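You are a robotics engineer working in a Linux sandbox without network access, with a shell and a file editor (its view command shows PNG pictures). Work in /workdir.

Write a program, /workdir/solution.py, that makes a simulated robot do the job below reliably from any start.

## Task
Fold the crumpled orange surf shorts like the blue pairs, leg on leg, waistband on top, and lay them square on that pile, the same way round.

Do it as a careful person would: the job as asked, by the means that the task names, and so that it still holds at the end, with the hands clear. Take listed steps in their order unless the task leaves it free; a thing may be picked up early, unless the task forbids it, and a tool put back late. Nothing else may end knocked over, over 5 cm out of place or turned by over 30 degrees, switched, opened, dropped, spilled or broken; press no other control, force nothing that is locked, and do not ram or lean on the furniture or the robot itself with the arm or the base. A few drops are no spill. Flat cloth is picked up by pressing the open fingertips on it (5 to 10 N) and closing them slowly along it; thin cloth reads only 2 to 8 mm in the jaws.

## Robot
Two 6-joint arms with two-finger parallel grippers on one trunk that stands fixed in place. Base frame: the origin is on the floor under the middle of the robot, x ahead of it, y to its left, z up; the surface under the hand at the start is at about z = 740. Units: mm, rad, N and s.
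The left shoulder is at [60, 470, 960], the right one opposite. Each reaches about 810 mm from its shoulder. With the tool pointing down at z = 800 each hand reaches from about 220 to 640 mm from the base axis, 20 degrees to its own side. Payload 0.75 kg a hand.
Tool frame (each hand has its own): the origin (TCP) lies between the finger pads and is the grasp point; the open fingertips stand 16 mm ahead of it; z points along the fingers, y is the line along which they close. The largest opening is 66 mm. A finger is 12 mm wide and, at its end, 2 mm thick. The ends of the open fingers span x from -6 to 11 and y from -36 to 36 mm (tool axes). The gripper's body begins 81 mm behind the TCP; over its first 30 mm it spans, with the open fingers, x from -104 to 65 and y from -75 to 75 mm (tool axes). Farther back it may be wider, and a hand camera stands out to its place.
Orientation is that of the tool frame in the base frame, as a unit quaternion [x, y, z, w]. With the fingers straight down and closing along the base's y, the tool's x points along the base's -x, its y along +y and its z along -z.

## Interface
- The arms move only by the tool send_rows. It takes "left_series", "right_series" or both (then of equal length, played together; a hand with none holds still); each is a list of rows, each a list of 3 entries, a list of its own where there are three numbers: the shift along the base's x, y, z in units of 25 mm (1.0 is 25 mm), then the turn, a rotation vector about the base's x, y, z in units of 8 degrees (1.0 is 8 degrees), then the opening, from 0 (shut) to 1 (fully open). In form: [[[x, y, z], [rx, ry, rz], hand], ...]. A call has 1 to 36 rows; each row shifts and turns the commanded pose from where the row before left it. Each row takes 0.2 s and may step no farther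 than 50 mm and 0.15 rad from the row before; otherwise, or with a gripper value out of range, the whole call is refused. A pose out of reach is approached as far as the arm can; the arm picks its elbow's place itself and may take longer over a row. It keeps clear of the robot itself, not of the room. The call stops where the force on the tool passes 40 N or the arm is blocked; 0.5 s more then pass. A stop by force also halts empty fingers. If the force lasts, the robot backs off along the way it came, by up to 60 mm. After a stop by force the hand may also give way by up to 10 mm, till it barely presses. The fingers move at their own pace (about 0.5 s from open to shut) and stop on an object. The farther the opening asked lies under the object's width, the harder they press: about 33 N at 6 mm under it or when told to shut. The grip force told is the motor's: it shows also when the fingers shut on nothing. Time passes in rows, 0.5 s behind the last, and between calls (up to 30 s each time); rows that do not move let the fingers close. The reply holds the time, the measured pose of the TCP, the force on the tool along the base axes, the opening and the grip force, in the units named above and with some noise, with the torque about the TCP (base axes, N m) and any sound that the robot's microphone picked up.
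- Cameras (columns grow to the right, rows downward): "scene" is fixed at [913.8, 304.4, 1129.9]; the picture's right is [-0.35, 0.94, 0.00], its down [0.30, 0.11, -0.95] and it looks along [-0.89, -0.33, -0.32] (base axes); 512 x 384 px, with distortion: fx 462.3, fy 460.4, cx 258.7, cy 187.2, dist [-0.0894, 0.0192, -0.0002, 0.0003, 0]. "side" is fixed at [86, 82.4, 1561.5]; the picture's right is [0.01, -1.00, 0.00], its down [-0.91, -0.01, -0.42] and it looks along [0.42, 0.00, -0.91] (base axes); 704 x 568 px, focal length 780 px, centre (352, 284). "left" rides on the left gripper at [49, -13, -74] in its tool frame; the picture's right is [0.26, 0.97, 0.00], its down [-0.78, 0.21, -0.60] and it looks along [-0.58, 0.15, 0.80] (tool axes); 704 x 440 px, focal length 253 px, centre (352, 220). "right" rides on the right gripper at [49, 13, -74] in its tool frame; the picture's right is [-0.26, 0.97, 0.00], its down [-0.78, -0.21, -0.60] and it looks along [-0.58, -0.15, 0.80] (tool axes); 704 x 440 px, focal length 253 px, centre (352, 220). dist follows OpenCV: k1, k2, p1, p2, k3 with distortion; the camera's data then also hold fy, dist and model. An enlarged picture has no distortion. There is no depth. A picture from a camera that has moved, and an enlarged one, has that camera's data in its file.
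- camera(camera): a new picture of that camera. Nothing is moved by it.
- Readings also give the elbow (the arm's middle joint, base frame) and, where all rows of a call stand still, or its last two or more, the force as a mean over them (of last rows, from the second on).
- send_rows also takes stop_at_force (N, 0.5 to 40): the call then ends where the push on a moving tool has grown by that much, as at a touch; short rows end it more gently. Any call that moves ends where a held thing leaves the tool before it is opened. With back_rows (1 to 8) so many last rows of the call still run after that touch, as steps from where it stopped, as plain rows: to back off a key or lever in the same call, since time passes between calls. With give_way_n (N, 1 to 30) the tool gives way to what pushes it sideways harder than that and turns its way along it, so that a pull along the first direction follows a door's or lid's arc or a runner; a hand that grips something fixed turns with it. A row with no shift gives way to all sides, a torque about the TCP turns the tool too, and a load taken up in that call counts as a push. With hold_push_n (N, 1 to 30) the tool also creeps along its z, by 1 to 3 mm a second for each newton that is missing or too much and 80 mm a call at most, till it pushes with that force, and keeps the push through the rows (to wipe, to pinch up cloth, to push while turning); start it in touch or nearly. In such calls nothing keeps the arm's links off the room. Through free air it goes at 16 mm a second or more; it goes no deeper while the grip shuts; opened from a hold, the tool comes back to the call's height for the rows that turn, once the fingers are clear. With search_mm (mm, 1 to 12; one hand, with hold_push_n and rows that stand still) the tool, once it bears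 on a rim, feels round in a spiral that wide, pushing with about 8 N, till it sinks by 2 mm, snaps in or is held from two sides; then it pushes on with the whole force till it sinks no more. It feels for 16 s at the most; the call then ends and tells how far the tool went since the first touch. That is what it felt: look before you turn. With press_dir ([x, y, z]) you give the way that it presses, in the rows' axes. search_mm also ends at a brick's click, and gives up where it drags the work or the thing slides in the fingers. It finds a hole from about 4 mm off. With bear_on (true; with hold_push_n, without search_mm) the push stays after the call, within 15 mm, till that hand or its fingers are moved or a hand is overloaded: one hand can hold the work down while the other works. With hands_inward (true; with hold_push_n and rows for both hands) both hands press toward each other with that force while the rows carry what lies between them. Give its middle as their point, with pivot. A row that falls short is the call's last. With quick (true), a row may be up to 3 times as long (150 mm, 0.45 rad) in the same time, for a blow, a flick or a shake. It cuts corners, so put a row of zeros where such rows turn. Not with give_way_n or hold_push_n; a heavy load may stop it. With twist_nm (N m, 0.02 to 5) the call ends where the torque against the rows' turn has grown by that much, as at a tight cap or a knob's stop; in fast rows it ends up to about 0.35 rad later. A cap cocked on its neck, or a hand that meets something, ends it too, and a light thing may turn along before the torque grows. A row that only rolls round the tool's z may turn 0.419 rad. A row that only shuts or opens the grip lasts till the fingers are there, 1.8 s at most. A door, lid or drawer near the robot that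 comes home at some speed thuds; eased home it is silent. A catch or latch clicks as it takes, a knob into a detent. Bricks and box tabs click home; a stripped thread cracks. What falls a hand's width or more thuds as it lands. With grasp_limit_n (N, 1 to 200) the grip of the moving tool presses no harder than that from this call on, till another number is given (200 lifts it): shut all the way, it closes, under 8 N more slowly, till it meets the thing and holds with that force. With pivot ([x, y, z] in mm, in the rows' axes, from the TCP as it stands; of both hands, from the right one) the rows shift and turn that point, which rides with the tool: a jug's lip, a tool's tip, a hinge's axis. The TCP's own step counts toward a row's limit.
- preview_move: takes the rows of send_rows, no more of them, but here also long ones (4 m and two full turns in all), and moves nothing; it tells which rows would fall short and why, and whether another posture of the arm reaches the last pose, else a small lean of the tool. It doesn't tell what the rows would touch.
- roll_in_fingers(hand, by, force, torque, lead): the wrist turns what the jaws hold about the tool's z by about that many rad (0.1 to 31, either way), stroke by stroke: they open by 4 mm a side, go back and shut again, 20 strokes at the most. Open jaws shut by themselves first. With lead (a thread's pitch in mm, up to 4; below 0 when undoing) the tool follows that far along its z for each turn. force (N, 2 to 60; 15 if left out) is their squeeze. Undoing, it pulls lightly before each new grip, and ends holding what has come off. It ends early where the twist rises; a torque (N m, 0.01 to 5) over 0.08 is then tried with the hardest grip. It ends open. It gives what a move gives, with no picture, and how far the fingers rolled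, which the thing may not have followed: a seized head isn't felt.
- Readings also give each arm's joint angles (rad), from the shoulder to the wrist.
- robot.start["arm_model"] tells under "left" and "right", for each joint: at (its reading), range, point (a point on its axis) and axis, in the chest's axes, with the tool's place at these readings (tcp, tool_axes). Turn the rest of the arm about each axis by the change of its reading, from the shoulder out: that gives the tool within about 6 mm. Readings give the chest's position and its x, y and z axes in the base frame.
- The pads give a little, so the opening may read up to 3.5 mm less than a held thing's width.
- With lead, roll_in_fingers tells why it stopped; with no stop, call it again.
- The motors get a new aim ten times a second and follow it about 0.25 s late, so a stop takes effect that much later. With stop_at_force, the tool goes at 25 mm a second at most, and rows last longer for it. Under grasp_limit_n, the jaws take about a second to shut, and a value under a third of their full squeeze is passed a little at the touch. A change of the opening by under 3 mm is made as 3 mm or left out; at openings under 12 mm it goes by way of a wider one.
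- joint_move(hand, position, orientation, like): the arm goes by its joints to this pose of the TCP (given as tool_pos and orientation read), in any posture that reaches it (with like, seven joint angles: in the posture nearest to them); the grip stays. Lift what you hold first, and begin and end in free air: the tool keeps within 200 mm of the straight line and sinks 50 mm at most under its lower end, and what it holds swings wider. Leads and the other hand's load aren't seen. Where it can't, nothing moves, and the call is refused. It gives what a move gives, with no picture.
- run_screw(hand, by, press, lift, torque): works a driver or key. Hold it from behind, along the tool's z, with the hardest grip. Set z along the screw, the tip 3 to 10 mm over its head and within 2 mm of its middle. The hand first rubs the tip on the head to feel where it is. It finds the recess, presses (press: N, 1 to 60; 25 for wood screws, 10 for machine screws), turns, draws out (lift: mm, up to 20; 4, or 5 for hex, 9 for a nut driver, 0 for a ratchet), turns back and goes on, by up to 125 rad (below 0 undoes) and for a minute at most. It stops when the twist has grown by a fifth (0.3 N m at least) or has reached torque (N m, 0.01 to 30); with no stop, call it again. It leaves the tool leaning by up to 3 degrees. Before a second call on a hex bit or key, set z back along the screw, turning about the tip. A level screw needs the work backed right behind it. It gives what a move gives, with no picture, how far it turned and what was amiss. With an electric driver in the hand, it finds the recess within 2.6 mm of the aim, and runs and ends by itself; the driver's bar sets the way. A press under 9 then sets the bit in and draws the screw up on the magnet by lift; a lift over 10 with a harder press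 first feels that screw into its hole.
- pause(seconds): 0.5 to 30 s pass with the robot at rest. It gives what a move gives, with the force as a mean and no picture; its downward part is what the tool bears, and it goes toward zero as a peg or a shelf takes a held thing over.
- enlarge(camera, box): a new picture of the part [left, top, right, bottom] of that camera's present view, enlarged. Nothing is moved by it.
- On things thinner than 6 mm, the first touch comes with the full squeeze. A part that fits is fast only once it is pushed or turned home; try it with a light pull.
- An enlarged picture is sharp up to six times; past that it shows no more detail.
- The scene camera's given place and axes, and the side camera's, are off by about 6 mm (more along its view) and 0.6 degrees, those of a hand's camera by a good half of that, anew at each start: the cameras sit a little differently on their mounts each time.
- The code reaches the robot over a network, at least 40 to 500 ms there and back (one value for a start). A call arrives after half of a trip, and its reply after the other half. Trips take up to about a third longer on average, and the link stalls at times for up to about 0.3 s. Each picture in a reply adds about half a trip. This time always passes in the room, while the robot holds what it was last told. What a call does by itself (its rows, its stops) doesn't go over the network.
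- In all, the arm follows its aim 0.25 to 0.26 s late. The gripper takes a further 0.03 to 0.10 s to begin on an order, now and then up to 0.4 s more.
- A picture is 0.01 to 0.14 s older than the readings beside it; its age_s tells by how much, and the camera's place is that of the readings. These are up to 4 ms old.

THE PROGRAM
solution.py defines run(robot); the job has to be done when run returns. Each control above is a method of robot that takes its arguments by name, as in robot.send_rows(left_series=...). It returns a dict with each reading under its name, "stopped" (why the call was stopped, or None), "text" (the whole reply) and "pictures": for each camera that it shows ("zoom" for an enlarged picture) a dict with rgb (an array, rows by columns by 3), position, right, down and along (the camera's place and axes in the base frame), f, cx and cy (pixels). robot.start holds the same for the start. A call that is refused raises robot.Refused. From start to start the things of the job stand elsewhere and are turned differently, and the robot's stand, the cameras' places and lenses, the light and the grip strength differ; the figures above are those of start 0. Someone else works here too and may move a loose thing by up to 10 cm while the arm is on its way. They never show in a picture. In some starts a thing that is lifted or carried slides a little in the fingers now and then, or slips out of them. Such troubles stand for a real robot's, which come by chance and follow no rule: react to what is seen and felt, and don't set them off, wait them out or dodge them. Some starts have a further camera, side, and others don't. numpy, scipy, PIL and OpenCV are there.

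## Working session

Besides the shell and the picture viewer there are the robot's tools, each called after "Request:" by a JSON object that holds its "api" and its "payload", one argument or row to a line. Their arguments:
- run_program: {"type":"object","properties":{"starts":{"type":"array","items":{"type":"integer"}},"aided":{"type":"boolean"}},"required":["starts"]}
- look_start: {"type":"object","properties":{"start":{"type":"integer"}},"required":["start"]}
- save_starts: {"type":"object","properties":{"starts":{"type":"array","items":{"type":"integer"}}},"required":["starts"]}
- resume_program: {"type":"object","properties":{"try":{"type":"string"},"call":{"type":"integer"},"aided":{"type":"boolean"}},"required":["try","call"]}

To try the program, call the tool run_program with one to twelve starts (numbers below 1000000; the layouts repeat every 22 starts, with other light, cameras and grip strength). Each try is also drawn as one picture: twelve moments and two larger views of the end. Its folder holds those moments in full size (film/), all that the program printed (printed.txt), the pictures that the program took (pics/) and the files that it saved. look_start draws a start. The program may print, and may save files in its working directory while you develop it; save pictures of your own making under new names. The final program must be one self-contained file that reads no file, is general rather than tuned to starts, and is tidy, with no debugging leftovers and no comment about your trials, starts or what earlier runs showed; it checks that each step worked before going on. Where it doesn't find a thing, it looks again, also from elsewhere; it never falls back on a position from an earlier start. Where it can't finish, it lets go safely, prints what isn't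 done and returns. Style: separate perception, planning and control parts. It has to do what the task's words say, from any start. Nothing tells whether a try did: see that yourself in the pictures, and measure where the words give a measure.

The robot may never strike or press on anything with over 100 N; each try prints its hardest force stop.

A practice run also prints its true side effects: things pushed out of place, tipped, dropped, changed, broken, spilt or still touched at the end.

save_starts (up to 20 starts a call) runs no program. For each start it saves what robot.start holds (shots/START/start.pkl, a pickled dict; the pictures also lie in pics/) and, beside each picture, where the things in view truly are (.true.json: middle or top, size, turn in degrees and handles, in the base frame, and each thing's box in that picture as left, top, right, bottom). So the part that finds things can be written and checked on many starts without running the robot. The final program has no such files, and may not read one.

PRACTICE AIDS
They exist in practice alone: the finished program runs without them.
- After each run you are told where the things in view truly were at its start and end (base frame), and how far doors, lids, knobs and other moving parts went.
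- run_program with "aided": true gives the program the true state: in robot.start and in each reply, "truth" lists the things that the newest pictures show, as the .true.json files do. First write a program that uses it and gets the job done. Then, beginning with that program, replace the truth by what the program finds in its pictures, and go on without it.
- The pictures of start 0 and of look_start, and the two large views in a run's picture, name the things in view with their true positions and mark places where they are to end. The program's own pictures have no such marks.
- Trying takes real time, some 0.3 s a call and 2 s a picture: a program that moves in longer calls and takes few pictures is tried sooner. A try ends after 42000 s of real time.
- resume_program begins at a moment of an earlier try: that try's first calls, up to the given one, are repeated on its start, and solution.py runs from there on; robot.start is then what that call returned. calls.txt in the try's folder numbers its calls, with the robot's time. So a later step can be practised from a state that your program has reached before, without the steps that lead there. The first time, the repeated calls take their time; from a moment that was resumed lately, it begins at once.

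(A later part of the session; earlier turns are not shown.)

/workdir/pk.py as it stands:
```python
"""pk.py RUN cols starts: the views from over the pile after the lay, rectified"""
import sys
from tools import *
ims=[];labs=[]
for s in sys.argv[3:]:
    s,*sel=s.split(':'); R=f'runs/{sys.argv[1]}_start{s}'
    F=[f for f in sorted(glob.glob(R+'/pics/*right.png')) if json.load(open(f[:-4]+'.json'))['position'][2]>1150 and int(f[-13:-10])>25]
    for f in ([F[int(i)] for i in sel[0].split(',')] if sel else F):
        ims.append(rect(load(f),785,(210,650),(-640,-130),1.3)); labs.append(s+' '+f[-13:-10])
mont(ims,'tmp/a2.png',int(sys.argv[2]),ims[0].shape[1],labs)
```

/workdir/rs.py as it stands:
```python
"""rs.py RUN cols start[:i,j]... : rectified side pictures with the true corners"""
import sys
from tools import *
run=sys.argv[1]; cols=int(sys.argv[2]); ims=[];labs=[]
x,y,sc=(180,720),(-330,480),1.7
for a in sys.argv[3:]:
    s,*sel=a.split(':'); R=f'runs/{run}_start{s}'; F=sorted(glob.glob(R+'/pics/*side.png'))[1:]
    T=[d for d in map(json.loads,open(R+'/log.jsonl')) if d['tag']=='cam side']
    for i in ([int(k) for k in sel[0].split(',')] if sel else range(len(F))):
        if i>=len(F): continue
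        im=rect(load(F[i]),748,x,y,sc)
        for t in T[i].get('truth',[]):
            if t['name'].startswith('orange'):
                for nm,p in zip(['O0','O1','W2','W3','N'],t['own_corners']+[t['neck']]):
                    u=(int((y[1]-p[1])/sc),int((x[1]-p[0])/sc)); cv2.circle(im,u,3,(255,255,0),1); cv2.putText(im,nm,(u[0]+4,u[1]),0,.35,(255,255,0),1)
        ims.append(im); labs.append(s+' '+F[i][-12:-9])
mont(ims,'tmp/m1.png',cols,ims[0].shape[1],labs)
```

Request:
{"api": "run_program", "payload": {
  "starts": [7,6,15,1,2,4,9,13,14,19,20,21],
  "aided": true
}}

```text
start 7: the program ran to its end; ended at 102 s after 87 calls; force stops 0; side effects: none; picture: runs/032_start7/film.png
truly, at the start (base frame, mm): orange surf shorts middle [488.0, 18.0, 767.0], its own corners (two of the hem, then the upper outer ends) [[536.0, -14.0, 741.0], [515.0, 108.0, 741.0], [525.0, 51.0, 753.0], [576.0, 28.0, 741.0]], the middle of its top edge [496.0, 160.0, 773.0], 24% lying open; folded blue shorts middle [436.0, -410.0, 764.0], turned -89.0 degrees; folded blue shorts middle [428.0, -413.0, 748.0], turned -91.0 degrees
truly, at the end (base frame, mm): orange surf shorts middle [422.0, -351.0, 785.0], its own corners (two of the hem, then the upper outer ends) [[484.0, -492.0, 783.0], [525.0, -470.0, 786.0], [555.0, -411.0, 774.0], [559.0, -430.0, 797.0]], the middle of its top edge [569.0, -250.0, 790.0], 27% lying open
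variant 0; watched -19 -22 238 -41; pile err 9 2 , 7 -6 cam 3; | d 19 (-5 -0 -4) 4.8 shut 51.4 [4.8, 8.5]; up 53.4 [4.8, 5.3]; held 60.7 [4.5, 5.3]; dO 28 dW 43; top err 0 CH 244 485 -69; CH 244.0 503.0 lean 0 0 -0; F 0 0 18 shut 73.6 [3.4, 7.7]; up 75.3 [3.3, 7.6]; hang 78.3 [3.3, 7.3]; [ 36 -173, 23 -207, -67 -223, -46 -218, -217 -186 ] down 83.5 [3.3, 7.0];  pred 42 saw 47 C 32 126 N 211 -65 / 251 -59 7.0 h 183 247 via 102 222 end 21 197
 pred 22 saw 30 C 23 75 N 236 -48 / 274 -35 6.9 h 106 230 via 59 202 end 9 179
 pred 14 saw 16 C 20 31 N 250 -37 / 283 -21 6.8 h 57 204 via 25 209 end 6 182
 pred 9 saw 4 C 11 7 N 260 -9 / 276 -3 6.8 h 25 206 via 20 207 end 15 208
 pred 4 saw 2 C 9 4 N 261 -4 / 275 1 65.6 
seen -1 286 -21 247 | O0 186 241, O1 227 220, W2 258 162, W3 262 181, N 275 1 top 823 t 101.2;

start 6: the program crashed; ended at 133 s after 111 calls; force stops 1, the hardest at 40 N; side effects: none; picture: runs/032_start6/film.png
truly, at the start (base frame, mm): orange surf shorts middle [447.0, 39.0, 767.0], its own corners (two of the hem, then the upper outer ends) [[496.0, 9.0, 741.0], [471.0, 130.0, 741.0], [483.0, 74.0, 753.0], [535.0, 52.0, 741.0]], the middle of its top edge [450.0, 181.0, 773.0], 24% lying open
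truly, at the end (base frame, mm): orange surf shorts middle [373.0, -40.0, 748.0], its own corners (two of the hem, then the upper outer ends) [[478.0, -223.0, 744.0], [447.0, -222.0, 759.0], [471.0, 161.0, 748.0], [464.0, 160.0, 776.0]], the middle of its top edge [302.0, 195.0, 774.0], 45% lying open
 the robot's body; short by 29.0 mm and 0.0; !98 t=119.8 right hand out of reach, row 1 (row 1: the arm would meet the robot's body; short by 42.0 mm and 0.0; !99 t=120.8 right hand out of reach, row 1 (row 1: the arm would meet the robot's body; short by 34.0 mm and 0.0;  pred -2 saw 27 C -23 -46 N 256 -191 / 16 -449 0.0 h -98 302 via -157 217 end -260 229
!101 t=122.2 right hand out of reach, row 1 (row 1: the arm would meet the robot's body; short by 10.0 mm and 0.1; !102 t=123.2 right hand out of reach, row 1 (row 1: the arm would meet the robot's body; short by 42.0 mm and 0.1; !103 t=124.2 right hand out of reach, row 1 (row 1: the arm would meet the robot's body; short by 31.0 mm and 0.0; !104 t=125.2 right hand out of reach, row 1 (row 1: the arm would meet the robot's body; short by 41.0 mm and 0.0; !105 t=126.2 right hand out of reach, row 1 (row 1: the arm would meet the robot's body; short by 35.0 mm and 0.0; !106 t=127.4 right hand out of reach, row 1 (row 1: the arm would meet the robot's body; short by 44.0 mm and 0.0; !107 t=128.9 right hand out of reach, row 1 (row 1: the arm would meet the robot's body; short by 46.0 mm and 0.0; !108 t=130.4 right hand out of reach, row 1 (row 1: the arm would meet the robot's body; short by 49.0 mm and 0.0;  pred -2 saw 27 C -23 -45 N 256 -189 / 16 -449 66.1 Traceback (most recent call last):
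  File "<frozen runpy>", line 203, in _run_module_as_main
  File "<frozen runpy>", line 88, in _run_code
  File "solution.py", line 814, in run
    job.lay(job.take_across()); job.packet()
                                ~~~~~~~~~~^^
  File "solution.py", line 781, in packet
    rim = outline(s.arms.look(RIGHT, s.pile_turn), orange, s.pile.place(120, 140, 782), 100); CHECK_PACKET(s, rim); return rim
                                                                                              ~~~~~~~~~~~~^^^^^^^^
  File "solution.py", line 871, in CHECK_PACKET
    t = DBG['spy'].tr; m = s.pile.measure(rim); print('\nseen' if not DBG.get('seen') else 'seen', I([m[:, 0].min(), m[:, 0].max(), m[:, 1].min(), m[:, 1].max()]), end=' ')
                           ~~~~~~~~~~~~~~^^^^^
  File "solution.py", line 283, in measure
    return (points - self.near) @ np.array([heading(self.turn), heading(self.turn - 90)]).T
            ~~~~~~~^~~~~~~~~~~
TypeError: unsupported operand type(s) for -: 'NoneType' and 'float'

start 15: the program ran to its end; ended at 84 s after 81 calls; force stops 0; side effects: none; picture: runs/032_start15/film.png
truly, at the start (base frame, mm): orange surf shorts middle [465.0, 72.0, 767.0], its own corners (two of the hem, then the upper outer ends) [[511.0, 37.0, 741.0], [497.0, 160.0, 741.0], [504.0, 103.0, 753.0], [554.0, 77.0, 741.0]], the middle of its top edge [481.0, 213.0, 773.0], 24% lying open; folded blue shorts middle [436.0, -410.0, 764.0], turned -89.0 degrees; folded blue shorts middle [428.0, -413.0, 748.0], turned -91.0 degrees
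truly, at the end (base frame, mm): orange surf shorts middle [405.0, -381.0, 787.0], its own corners (two of the hem, then the upper outer ends) [[395.0, -476.0, 773.0], [465.0, -535.0, 785.0], [571.0, -425.0, 779.0], [561.0, -426.0, 810.0]], the middle of its top edge [541.0, -263.0, 798.0], 28% lying open
variant 2; watched -12 -28 245 -44; pile err 6 4 , 7 -2 cam 2; | d 19 (2 2 4) 8.0 shut 36.2 [3.2, 7.2]; up 37.6 [3.2, 7.0]; held 44.6 [3.2, 8.0]; dO 60 dW 22; top err 25 CH 267 533 -94; CH 280.0 551.0 lean 0 0 -0; F -0 0 17 shut 56.1 [6.6, 9.0]; up 57.8 [3.6, 8.4]; hang 60.4 [3.6, 8.2]; [ 17 -102, 39 -183, -97 -231, -98 -212, -251 -160 ] down 65.3 [3.6, 8.0];  pred 42 saw 55 C 18 138 N 173 -83 / 207 -75 8.0 h 197 247 via 101 262 end 16 214
 pred 27 saw 33 C -13 101 N 208 -40 / 237 -32 8.0 h 102 269 via 44 258 end 13 207
 pred 15 saw 16 C -21 66 N 231 -6 / 243 -1 7.8 h 45 261 via 16 244 end 16 210
 pred 6 saw 8 C -22 46 N 237 8 / 246 13 7.8 h 15 244 via 15 226 end 15 209
 pred 5 saw 8 C -24 46 N 236 8 / 247 13 7.6 h 13 228 via 15 211 end 18 194
 pred 5 saw 8 C -23 44 N 237 8 / 247 13 7.8 h 13 211 via 17 196 end 22 180
 pred 6 saw 8 C -23 45 N 237 8 / 247 13 66.0 
seen -28 290 -4 280 | O0 97 224, O1 166 284, W2 274 176, W3 264 177, N 247 13 top 838 t 83.7;

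start 1: the program ran to its end; ended at 88 s after 81 calls; force stops 0; side effects: none; picture: runs/032_start1/film.png
truly, at the start (base frame, mm): orange surf shorts middle [471.0, 75.0, 767.0], its own corners (two of the hem, then the upper outer ends) [[508.0, 32.0, 741.0], [521.0, 155.0, 741.0], [516.0, 98.0, 753.0], [558.0, 61.0, 741.0]], the middle of its top edge [516.0, 210.0, 773.0], 24% lying open
truly, at the end (base frame, mm): orange surf shorts middle [419.0, -388.0, 783.0], its own corners (two of the hem, then the upper outer ends) [[476.0, -537.0, 773.0], [493.0, -531.0, 791.0], [584.0, -419.0, 777.0], [577.0, -420.0, 808.0]], the middle of its top edge [556.0, -250.0, 793.0], 31% lying open
variant 3; watched -9 6 266 -16; pile err 6 5 , 7 -3 cam 1; | d 19 (-1 1 2) 4.1 shut 42.0 [4.1, 4.5]; up 43.5 [4.1, 4.5]; held 50.5 [4.0, 4.7]; dO 32 dW 15; top err 10 CH 283 554 -45; CH 277.0 559.0 lean 0 2 -1; F 4 6 16 shut 62.6 [6.5, 6.7]; up 64.3 [3.2, 6.5]; hang 66.9 [3.2, 6.3]; [ 42 -152, 46 -174, -85 -237, -93 -226, -249 -182 ] down 71.6 [3.2, 6.3];  pred 42 saw 48 C 26 99 N 211 -103 / 233 -87 6.5 h 203 248 via 107 227 end 9 235
 pred 18 saw 24 C 11 30 N 250 -78 / 268 -56 6.3 h 110 236 via 59 264 end 10 232
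 pred 15 saw 9 C -8 26 N 265 -19 / 261 -15 6.5 h 58 261 via 42 255 end 27 249
 pred 5 saw 6 C -9 21 N 267 -7 / 261 -4 6.3 h 42 258 via 34 253 end 27 248
 pred 6 saw 4 C -11 17 N 268 -4 / 262 1 66.1 
seen -12 314 -18 307 | O0 177 286, O1 194 280, W2 287 170, W3 280 171, N 262 1 top 816 t 87.4;

start 2: the program ran to its end; ended at 128 s after 88 calls; force stops 0; side effects: none; picture: runs/032_start2/film.png
truly, at the start (base frame, mm): orange surf shorts middle [464.0, 117.0, 767.0], its own corners (two of the hem, then the upper outer ends) [[495.0, 68.0, 741.0], [526.0, 189.0, 741.0], [512.0, 132.0, 753.0], [549.0, 90.0, 741.0]], the middle of its top edge [529.0, 244.0, 773.0], 24% lying open; folded blue shorts middle [436.0, -410.0, 764.0], turned -89.0 degrees; folded blue shorts middle [428.0, -413.0, 748.0], turned -91.0 degrees; shallow washing basket middle [770.0, 550.0, 775.0], turned -90.0 degrees
truly, at the end (base frame, mm): orange surf shorts middle [414.0, -378.0, 784.0], its own corners (two of the hem, then the upper outer ends) [[461.0, -514.0, 774.0], [495.0, -510.0, 784.0], [568.0, -410.0, 776.0], [571.0, -425.0, 800.0]], the middle of its top edge [553.0, -248.0, 793.0], 29% lying open
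variant 4; watched 5 13 277 -10; pile err 12 3 , 9 -6 cam 4; drag 0 -124 moved -5 -96 turn 7 warp -5 4, -0 -3, -1 1, 1 7, 5 -10; | d 19 (0 2 1) 4.8 shut 70.3 [4.8, 4.9]; up 72.0 [4.8, 4.9]; held 80.0 [4.5, 4.9]; dO 33 dW 10; top err -4 CH 293 569 -86; CH 278.0 556.0 lean 0 0 -0; F -3 -4 17 shut 95.3 [11.6, 7.0]; up 97.2 [10.8, 6.2]; hang 100.1 [10.1, 6.1]; [ 39 -150, 32 -186, -86 -230, -73 -225, -239 -178 ] down 106.0 [9.1, 6.1]; PILE MOVED 78 -3 -6;  pred 42 saw 47 C 27 98 N 210 -99 / 229 -90 6.1 h 195 247 via 102 228 end 7 227
 pred 19 saw 27 C 20 39 N 249 -76 / 263 -66 6.0 h 105 235 via 51 223 end -4 216
 pred 11 saw 10 C 16 -4 N 268 -50 / 276 -37 6.1 h 51 224 via 34 245 end 6 240
 pred 10 saw 8 C -3 9 N 259 -29 / 260 -25 6.1 h 33 241 via 23 244 end 12 247
 pred 8 saw 5 C -10 9 N 260 -14 / 253 -14 66.0 
seen -9 290 -13 287 | O0 170 255, O1 204 250, W2 274 148, W3 277 163, N 253 -14 top 811 t 126.4;

start 4: the program ran to its end; ended at 74 s after 60 calls; force stops 0; side effects: none; picture: runs/032_start4/film.png
truly, at the start (base frame, mm): orange surf shorts middle [513.0, 61.0, 767.0], its own corners (two of the hem, then the upper outer ends) [[543.0, 11.0, 741.0], [577.0, 131.0, 741.0], [562.0, 75.0, 753.0], [597.0, 32.0, 741.0]], the middle of its top edge [582.0, 186.0, 773.0], 24% lying open; folded blue shorts middle [436.0, -410.0, 764.0], turned -89.0 degrees; folded blue shorts middle [428.0, -413.0, 748.0], turned -91.0 degrees
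truly, at the end (base frame, mm): orange surf shorts middle [338.0, 1.0, 756.0], its own corners (two of the hem, then the upper outer ends) [[453.0, -247.0, 763.0], [438.0, -83.0, 755.0], [354.0, 96.0, 753.0], [435.0, 106.0, 751.0]], the middle of its top edge [300.0, 200.0, 761.0], 40% lying open; folded blue shorts middle [436.0, -410.0, 764.0], turned -89.0 degrees; folded blue shorts middle [428.0, -413.0, 748.0], turned -91.0 degrees
variant 5; watched -17 27 263 14; pile err -6 2 , -1 5 cam 5; drag -23 -74 moved -12 -54 turn 4 warp -6 5, -0 -2, -0 -2, 6 4, 2 -5; | d 19 (-0 3 -8) 7.0 shut 61.1 [7.0, 5.2]; up 62.7 [6.8, 4.5]; held 70.3 [5.8, 4.5]; dO 165 dW 82;

start 9: the program ran to its end; ended at 107 s after 84 calls; force stops 0; side effects: none; picture: runs/032_start9/film.png
truly, at the start (base frame, mm): orange surf shorts middle [478.0, 160.0, 767.0], its own corners (two of the hem, then the upper outer ends) [[530.0, 135.0, 741.0], [491.0, 253.0, 741.0], [510.0, 199.0, 753.0], [564.0, 183.0, 741.0]], the middle of its top edge [465.0, 302.0, 774.0], 24% lying open; folded blue shorts middle [436.0, -310.0, 764.0], turned -89.0 degrees; folded blue shorts middle [428.0, -313.0, 748.0], turned -91.0 degrees
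truly, at the end (base frame, mm): orange surf shorts middle [393.0, -298.0, 783.0], its own corners (two of the hem, then the upper outer ends) [[445.0, -451.0, 777.0], [492.0, -428.0, 784.0], [554.0, -292.0, 775.0], [560.0, -297.0, 806.0]], the middle of its top edge [498.0, -134.0, 791.0], 31% lying open
variant 6; watched -1 2 264 -26; pile err 1 20 , 6 5 cam 5; drag -1 -93 moved 15 -81 turn 3 warp -9 4, -1 -3, -2 -4, 9 8, 3 -5; | d 19 (2 2 6) 3.8 shut 55.9 [3.8, 3.8]; up 57.4 [3.8, 3.8]; held 64.9 [3.4, 3.8]; dO 28 dW 21; top err 7 CH 282 553 -35; CH 280.0 562.0 lean 0 5 -4; F -1 0 15 shut 79.0 [3.6, 7.6]; up 80.8 [3.4, 7.1]; hang 83.5 [3.4, 7.1]; [ 42 -144, 25 -193, -111 -238, -118 -238, -272 -181 ] down 88.8 [3.4, 6.9];  pred 42 saw 56 C -5 98 N 145 -122 / 169 -115 6.9 h 200 247 via 99 282 end -5 257
 pred 28 saw 34 C -36 80 N 180 -66 / 202 -53 6.9 h 103 289 via 47 303 end 7 260
 pred 20 saw 19 C -49 61 N 194 -22 / 204 -16 6.9 h 47 304 via 40 291 end 33 279
 pred 15 saw 17 C -49 54 N 196 -22 / 204 -16 6.7 h 39 293 via 38 284 end 37 274
 pred 17 saw 16 C -48 50 N 196 -22 / 204 -16 65.5 
seen -37 297 -16 348 | O0 146 300, O1 193 277, W2 257 143, W3 263 148, N 204 -16 top 819 t 106.6;

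start 13: the program ran to its end; ended at 112 s after 91 calls; force stops 0; side effects: none; picture: runs/032_start13/film.png
truly, at the start (base frame, mm): orange surf shorts middle [498.0, 135.0, 767.0], its own corners (two of the hem, then the upper outer ends) [[531.0, 88.0, 741.0], [556.0, 210.0, 741.0], [545.0, 153.0, 753.0], [584.0, 112.0, 741.0]], the middle of its top edge [557.0, 265.0, 774.0], 24% lying open; folded blue shorts middle [486.0, -360.0, 764.0], turned -89.0 degrees; folded blue shorts middle [478.0, -363.0, 748.0], turned -91.0 degrees
truly, at the end (base frame, mm): orange surf shorts middle [469.0, -369.0, 775.0], its own corners (two of the hem, then the upper outer ends) [[445.0, -635.0, 741.0], [378.0, -169.0, 764.0], [625.0, -188.0, 775.0], [590.0, -551.0, 764.0]], the middle of its top edge [594.0, -368.0, 788.0], 45% lying open
variant 7; watched 2 -41 264 -62; pile err 8 9 , 2 -1 cam 2; drag -21 -162 moved -21 -131 turn 9 warp -14 9, -9 -2, -7 -2, 16 14, 14 -20; | d 19 (-1 2 -3) 4.6 shut 56.7 [4.6, 6.1]; up 58.2 [4.6, 5.3]; held 65.5 [4.6, 4.9]; dO 19 dW 8; top err 22 CH 338 607 -37; CH 330.0 621.0 lean 0 19 -14; F -0 1 15 shut 78.3 [8.4, 7.2]; up 80.0 [2.3, 4.6]; hang 82.7 [2.3, 4.2]; [ 39 -160, -265 -200, -185 -232, -91 -207, -262 -152 ] down 87.9 [2.3, 4.2];  pred 42 saw 28 C 28 -31 N 209 -128 / 232 -90 4.6 h 215 246 via 173 336 end 74 341
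 pred 27 saw 28 C 16 -24 N 199 -122 / 271 10 4.2 h 170 336 via 81 365 end -7 394
 pred 10 saw 15 C 12 -37 N 234 -96 / 276 82 4.6 h 88 366 via 53 420 end -10 414
 pred 16 saw 28 C -19 -6 N 130 -85 / 257 147 4.2 h 53 420 via -18 368 end -97 406
 pred 2 saw -8 C -6 -41 N 268 -2 / 247 169 4.2 h -18 377 via 63 368 end 108 436
 pred 5 saw -8 C -6 -41 N 268 -1 / 247 169 4.2 h 57 368 via 120 354 end 161 403
 pred -1 saw -8 C -6 -41 N 268 0 / 247 168 66.1 
seen -60 273 -75 427 | O0 93 433, O1 34 -34, W2 281 -11, W3 240 351, N 247 168 top 823 t 111.1;

start 14: the program ran to its end; ended at 110 s after 91 calls; force stops 0; side effects: none; picture: runs/032_start14/film.png
truly, at the start (base frame, mm): orange surf shorts middle [448.0, 134.0, 767.0], its own corners (two of the hem, then the upper outer ends) [[486.0, 90.0, 741.0], [499.0, 214.0, 741.0], [494.0, 156.0, 753.0], [536.0, 120.0, 741.0]], the middle of its top edge [495.0, 269.0, 773.0], 24% lying open; shallow washing basket middle [770.0, 550.0, 775.0], turned -90.0 degrees
truly, at the end (base frame, mm): orange surf shorts middle [424.0, -365.0, 788.0], its own corners (two of the hem, then the upper outer ends) [[438.0, -482.0, 773.0], [522.0, -481.0, 784.0], [556.0, -425.0, 773.0], [569.0, -438.0, 805.0]], the middle of its top edge [571.0, -260.0, 798.0], 27% lying open
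variant 8; watched -17 2 269 -23; pile err 9 7 , 11 -4 cam 2; drag 13 -119 moved 15 -99 turn 6 warp -4 4, -2 -2, -0 1, 1 6, 5 -9; | d 19 (-3 0 -3) 4.8 shut 59.0 [4.8, 5.3]; up 60.5 [4.5, 5.3]; held 67.5 [4.5, 5.3]; dO 41 dW 9; top err 1 CH 265 540 -82; CH 256.0 539.0 lean 0 0 -0; F 2 1 16 shut 80.9 [6.4, 7.0]; up 82.6 [2.2, 6.7]; hang 85.7 [2.2, 6.4]; [ 16 -131, 19 -200, -60 -222, -53 -212, -229 -194 ] down 90.7 [2.2, 5.9];  pred 42 saw 39 C 43 83 N 237 -75 / 255 -64 5.9 h 199 248 via 117 205 end 28 231
 pred 12 saw 20 C 47 20 N 276 -62 / 286 -48 5.9 h 120 215 via 69 193 end 18 212
 pred 4 saw -1 C 54 -32 N 307 -26 / 301 -27 5.9 h 70 193 via 63 223 end 32 231
 pred 4 saw -3 C 44 -19 N 309 -6 / 291 -16 5.9 h 63 218 via 47 228 end 32 239
 pred -3 saw -5 C 35 -10 N 304 15 / 281 1 5.9 h 47 228 via 39 232 end 30 236
 pred -5 saw -8 C 33 -13 N 301 26 / 277 11 66.1 
seen 9 304 -14 267 | O0 140 231, O1 224 231, W2 259 176, W3 271 189, N 277 11 top 829 t 109.7;

start 19: the program ran to its end; ended at 95 s after 90 calls; force stops 0; side effects: none; picture: runs/032_start19/film.png
truly, at the start (base frame, mm): orange surf shorts middle [452.0, 200.0, 767.0], its own corners (two of the hem, then the upper outer ends) [[504.0, 173.0, 741.0], [469.0, 293.0, 741.0], [486.0, 237.0, 753.0], [539.0, 219.0, 741.0]], the middle of its top edge [445.0, 342.0, 773.0], 24% lying open; folded blue shorts middle [436.0, -310.0, 764.0], turned -89.0 degrees; folded blue shorts middle [428.0, -313.0, 748.0], turned -91.0 degrees
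truly, at the end (base frame, mm): orange surf shorts middle [421.0, -279.0, 783.0], its own corners (two of the hem, then the upper outer ends) [[396.0, -384.0, 774.0], [496.0, -356.0, 773.0], [556.0, -349.0, 759.0], [586.0, -351.0, 779.0]], the middle of its top edge [586.0, -169.0, 749.0], 28% lying open
variant 9; watched 3 21 277 -6; pile err 1 20 , 6 8 cam 3; drag 1 -118 moved 22 -107 turn 2 warp -10 1, -2 -2, -2 -3, 10 9, 4 -5; | d 19 (-4 2 -3) 6.5 shut 49.7 [6.5, 4.4]; up 51.1 [6.3, 4.2]; !58 t=58.1 stopped in row 29 (left  the held thing left the tool; the commanded pose is now the measured one; held 59.8 [0.0, 4.0]; dO 23 dW 16; top err 7 CH 355 636 -112; CH 349.0 623.0 lean 0 9 -5; PILE MOVED 70 -3 -4; F 6 2 15 shut 70.6 [8.0, 8.2]; PILE MOVED 71 -19 -19; up 72.7 [4.2, 6.5]; hang 75.3 [4.2, 6.5]; [ 11 -127, -3 -183, -89 -227, -107 -223, -264 -154 ] down 79.8 [4.2, 6.3]; PILE MOVED 78 -5 -12; PILE MOVED 79 -19 -22;  pred 42 saw 43 C 13 88 N 220 -108 / 201 -183 6.3 h 191 247 via 102 244 end 13 241
 pred 18 saw 19 C 10 33 N 263 -53 / 262 -138 6.3 h 108 250 via 65 250 end 24 241
 pred 9 saw 9 C 7 17 N 267 -24 / 275 -106 6.3 h 66 250 via 47 248 end 28 246
 pred 4 saw 4 C 6 13 N 268 -8 / 279 -91 6.3 h 46 249 via 37 247 end 28 244
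 pred 4 saw 1 C 1 5 N 267 0 / 281 -81 65.7 
seen 3 309 -0 280 | O0 149 174, O1 239 122, W2 296 101, W3 325 96, N 281 -81 top 822 t 95.0;

start 20: the program ran to its end; ended at 97 s after 87 calls; force stops 0; side effects: none; picture: runs/032_start20/film.png
truly, at the start (base frame, mm): orange surf shorts middle [452.0, 207.0, 767.0], its own corners (two of the hem, then the upper outer ends) [[488.0, 163.0, 741.0], [503.0, 286.0, 741.0], [497.0, 229.0, 753.0], [539.0, 191.0, 741.0]], the middle of its top edge [500.0, 341.0, 773.0], 24% lying open; folded blue shorts middle [436.0, -310.0, 764.0], turned -89.0 degrees; folded blue shorts middle [428.0, -313.0, 748.0], turned -91.0 degrees
truly, at the end (base frame, mm): orange surf shorts middle [405.0, -278.0, 785.0], its own corners (two of the hem, then the upper outer ends) [[456.0, -377.0, 774.0], [499.0, -405.0, 783.0], [564.0, -315.0, 778.0], [567.0, -307.0, 807.0]], the middle of its top edge [543.0, -132.0, 790.0], 29% lying open
variant 10; watched -17 9 275 -12; pile err -0 5 , 1 -1 cam 1; drag 13 -193 moved 20 -178 turn 4 warp -5 3, -2 -1, 1 -0, 4 2, 1 -5; | d 19 (-0 1 1) 4.3 shut 51.3 [4.3, 4.7]; up 52.7 [4.3, 4.7]; held 59.5 [4.0, 4.7]; dO 30 dW 16; top err 1 CH 280 553 -49; CH 275.0 552.0 lean 0 0 -0; F 1 -0 15 shut 71.9 [3.6, 8.6]; up 73.5 [3.6, 7.9]; hang 76.2 [3.6, 7.9]; [ 22 -143, 37 -180, -74 -234, -84 -223, -246 -178 ] down 81.1 [3.6, 7.6];  pred 42 saw 45 C 12 106 N 210 -93 / 205 -90 7.6 h 194 249 via 108 254 end 24 234
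 pred 21 saw 26 C -2 69 N 243 -53 / 239 -52 7.6 h 114 261 via 67 242 end 18 228
 pred 11 saw 15 C -5 35 N 259 -36 / 249 -42 7.6 h 67 243 via 36 250 end 16 225
 pred 9 saw 3 C -8 15 N 275 -2 / 249 -21 7.6 h 36 249 via 31 245 end 26 242
 pred 3 saw 2 C -9 11 N 275 2 / 249 -18 65.9 
seen -22 296 -23 289 | O0 158 226, O1 200 255, W2 267 166, W3 270 158, N 249 -18 top 815 t 96.8;

start 21: the program ran to its end; ended at 99 s after 91 calls; force stops 0; side effects: none; picture: runs/032_start21/film.png
truly, at the start (base frame, mm): orange surf shorts middle [482.0, 81.0, 767.0], its own corners (two of the hem, then the upper outer ends) [[515.0, 34.0, 741.0], [541.0, 155.0, 741.0], [529.0, 99.0, 753.0], [568.0, 58.0, 741.0]], the middle of its top edge [542.0, 210.0, 773.0], 24% lying open; folded blue shorts middle [436.0, -360.0, 764.0], turned -89.0 degrees; folded blue shorts middle [428.0, -363.0, 748.0], turned -91.0 degrees
truly, at the end (base frame, mm): orange surf shorts middle [406.0, -331.0, 783.0], its own corners (two of the hem, then the upper outer ends) [[441.0, -482.0, 782.0], [499.0, -443.0, 788.0], [569.0, -349.0, 775.0], [576.0, -368.0, 801.0]], the middle of its top edge [545.0, -193.0, 804.0], 31% lying open
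variant 11; watched -34 21 247 -10; pile err 15 10 , 12 -6 cam 3; drag 0 -86 moved 3 -70 turn 5 warp -5 2, -2 1, 2 -0, 4 2, 1 -4; | d 19 (1 2 -1) 4.0 shut 52.5 [4.0, 4.0]; up 53.9 [4.0, 4.0]; held 60.7 [3.6, 4.0]; dO 26 dW 15; top err -7 CH 270 539 -66; CH 276.0 562.0 lean 0 0 -0; F 2 1 13 shut 72.3 [6.8, 6.8]; up 74.0 [5.4, 4.3]; hang 76.6 [5.4, 4.3]; [ 38 -133, 2 -193, -114 -239, -98 -239, -270 -186 ] down 81.5 [5.0, 4.0];  pred 42 saw 44 C 28 83 N 236 -114 / 246 -103 4.0 h 206 247 via 107 216 end 8 244
 pred 13 saw 27 C 24 26 N 267 -98 / 277 -83 4.0 h 113 225 via 51 214 end -12 221
 pred 9 saw 7 C 32 -37 N 295 -68 / 300 -54 4.0 h 51 213 via 40 253 end -0 263
 pred 12 saw 5 C 6 -21 N 281 -44 / 278 -33 4.0 h 38 248 via 28 267 end 18 286
 pred 7 saw 5 C -8 -4 N 272 -28 / 263 -19 4.0 h 28 267 via 22 277 end 17 286
 pred 5 saw 4 C -17 7 N 266 -11 / 251 -7 65.9 
seen -26 306 -24 320 | O0 142 281, O1 201 243, W2 272 150, W3 279 169, N 251 -7 top 813 t 98.5;
```

```bash
cd /workdir; python rs.py 032 4 7 6 15 1 2 4 9 13 14 19 20 21; python pk.py 032 4 7 15 1 2 9 13 14 19 20 21; head -c 900 runs/032_start6/printed.txt
```

```text
variant 1; watched 12 -15 298 -28; pile err -12 10 , 1 10 cam 5; | d 19 (-7 1 -4) 4.5 shut 58.3 [4.5, 3.8]; up 59.9 [4.5, 3.8]; held 67.3 [3.8, 3.8]; dO 28 dW 8; top err -0 CH 250 530 -40; CH 241.0 528.0 lean 0 0 -0; !72 t=81.6 left hand out of reach,  row 3 (row 3: the arm would meet the robot's body; short by 4.0 mm and 0.0 ; !73 t=83.1 left hand out of reach,  row 1 (row 1: the arm would meet the robot's body; short by 13.0 mm and 0.0; !74 t=84.5 stopped in row 3 (right  the force on the tool passed its limit at 40 N (the readings are from after; F 4 4 2 shut 84.5 [12.2, 21.0]; up 86.2 [15.4, 20.6]; hang 89.0 [0.0, 0.0]; [ -73 -243, -104 -228, -80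 -239, -87 -211, -249 -213 ] down 94.6 [0.0, 0.0];  pred 42 saw 27 C -24 -47 N 256 -191 / 16 -449 0.0 h 216 254 via 178 367 end 60 387
 pred 29 saw 27 C -24 -47 N 257 -192 / 16 -449 0.0 h 177 364 via 64 401 end -40 460
 pred 6 saw 27 C -24 -4
```

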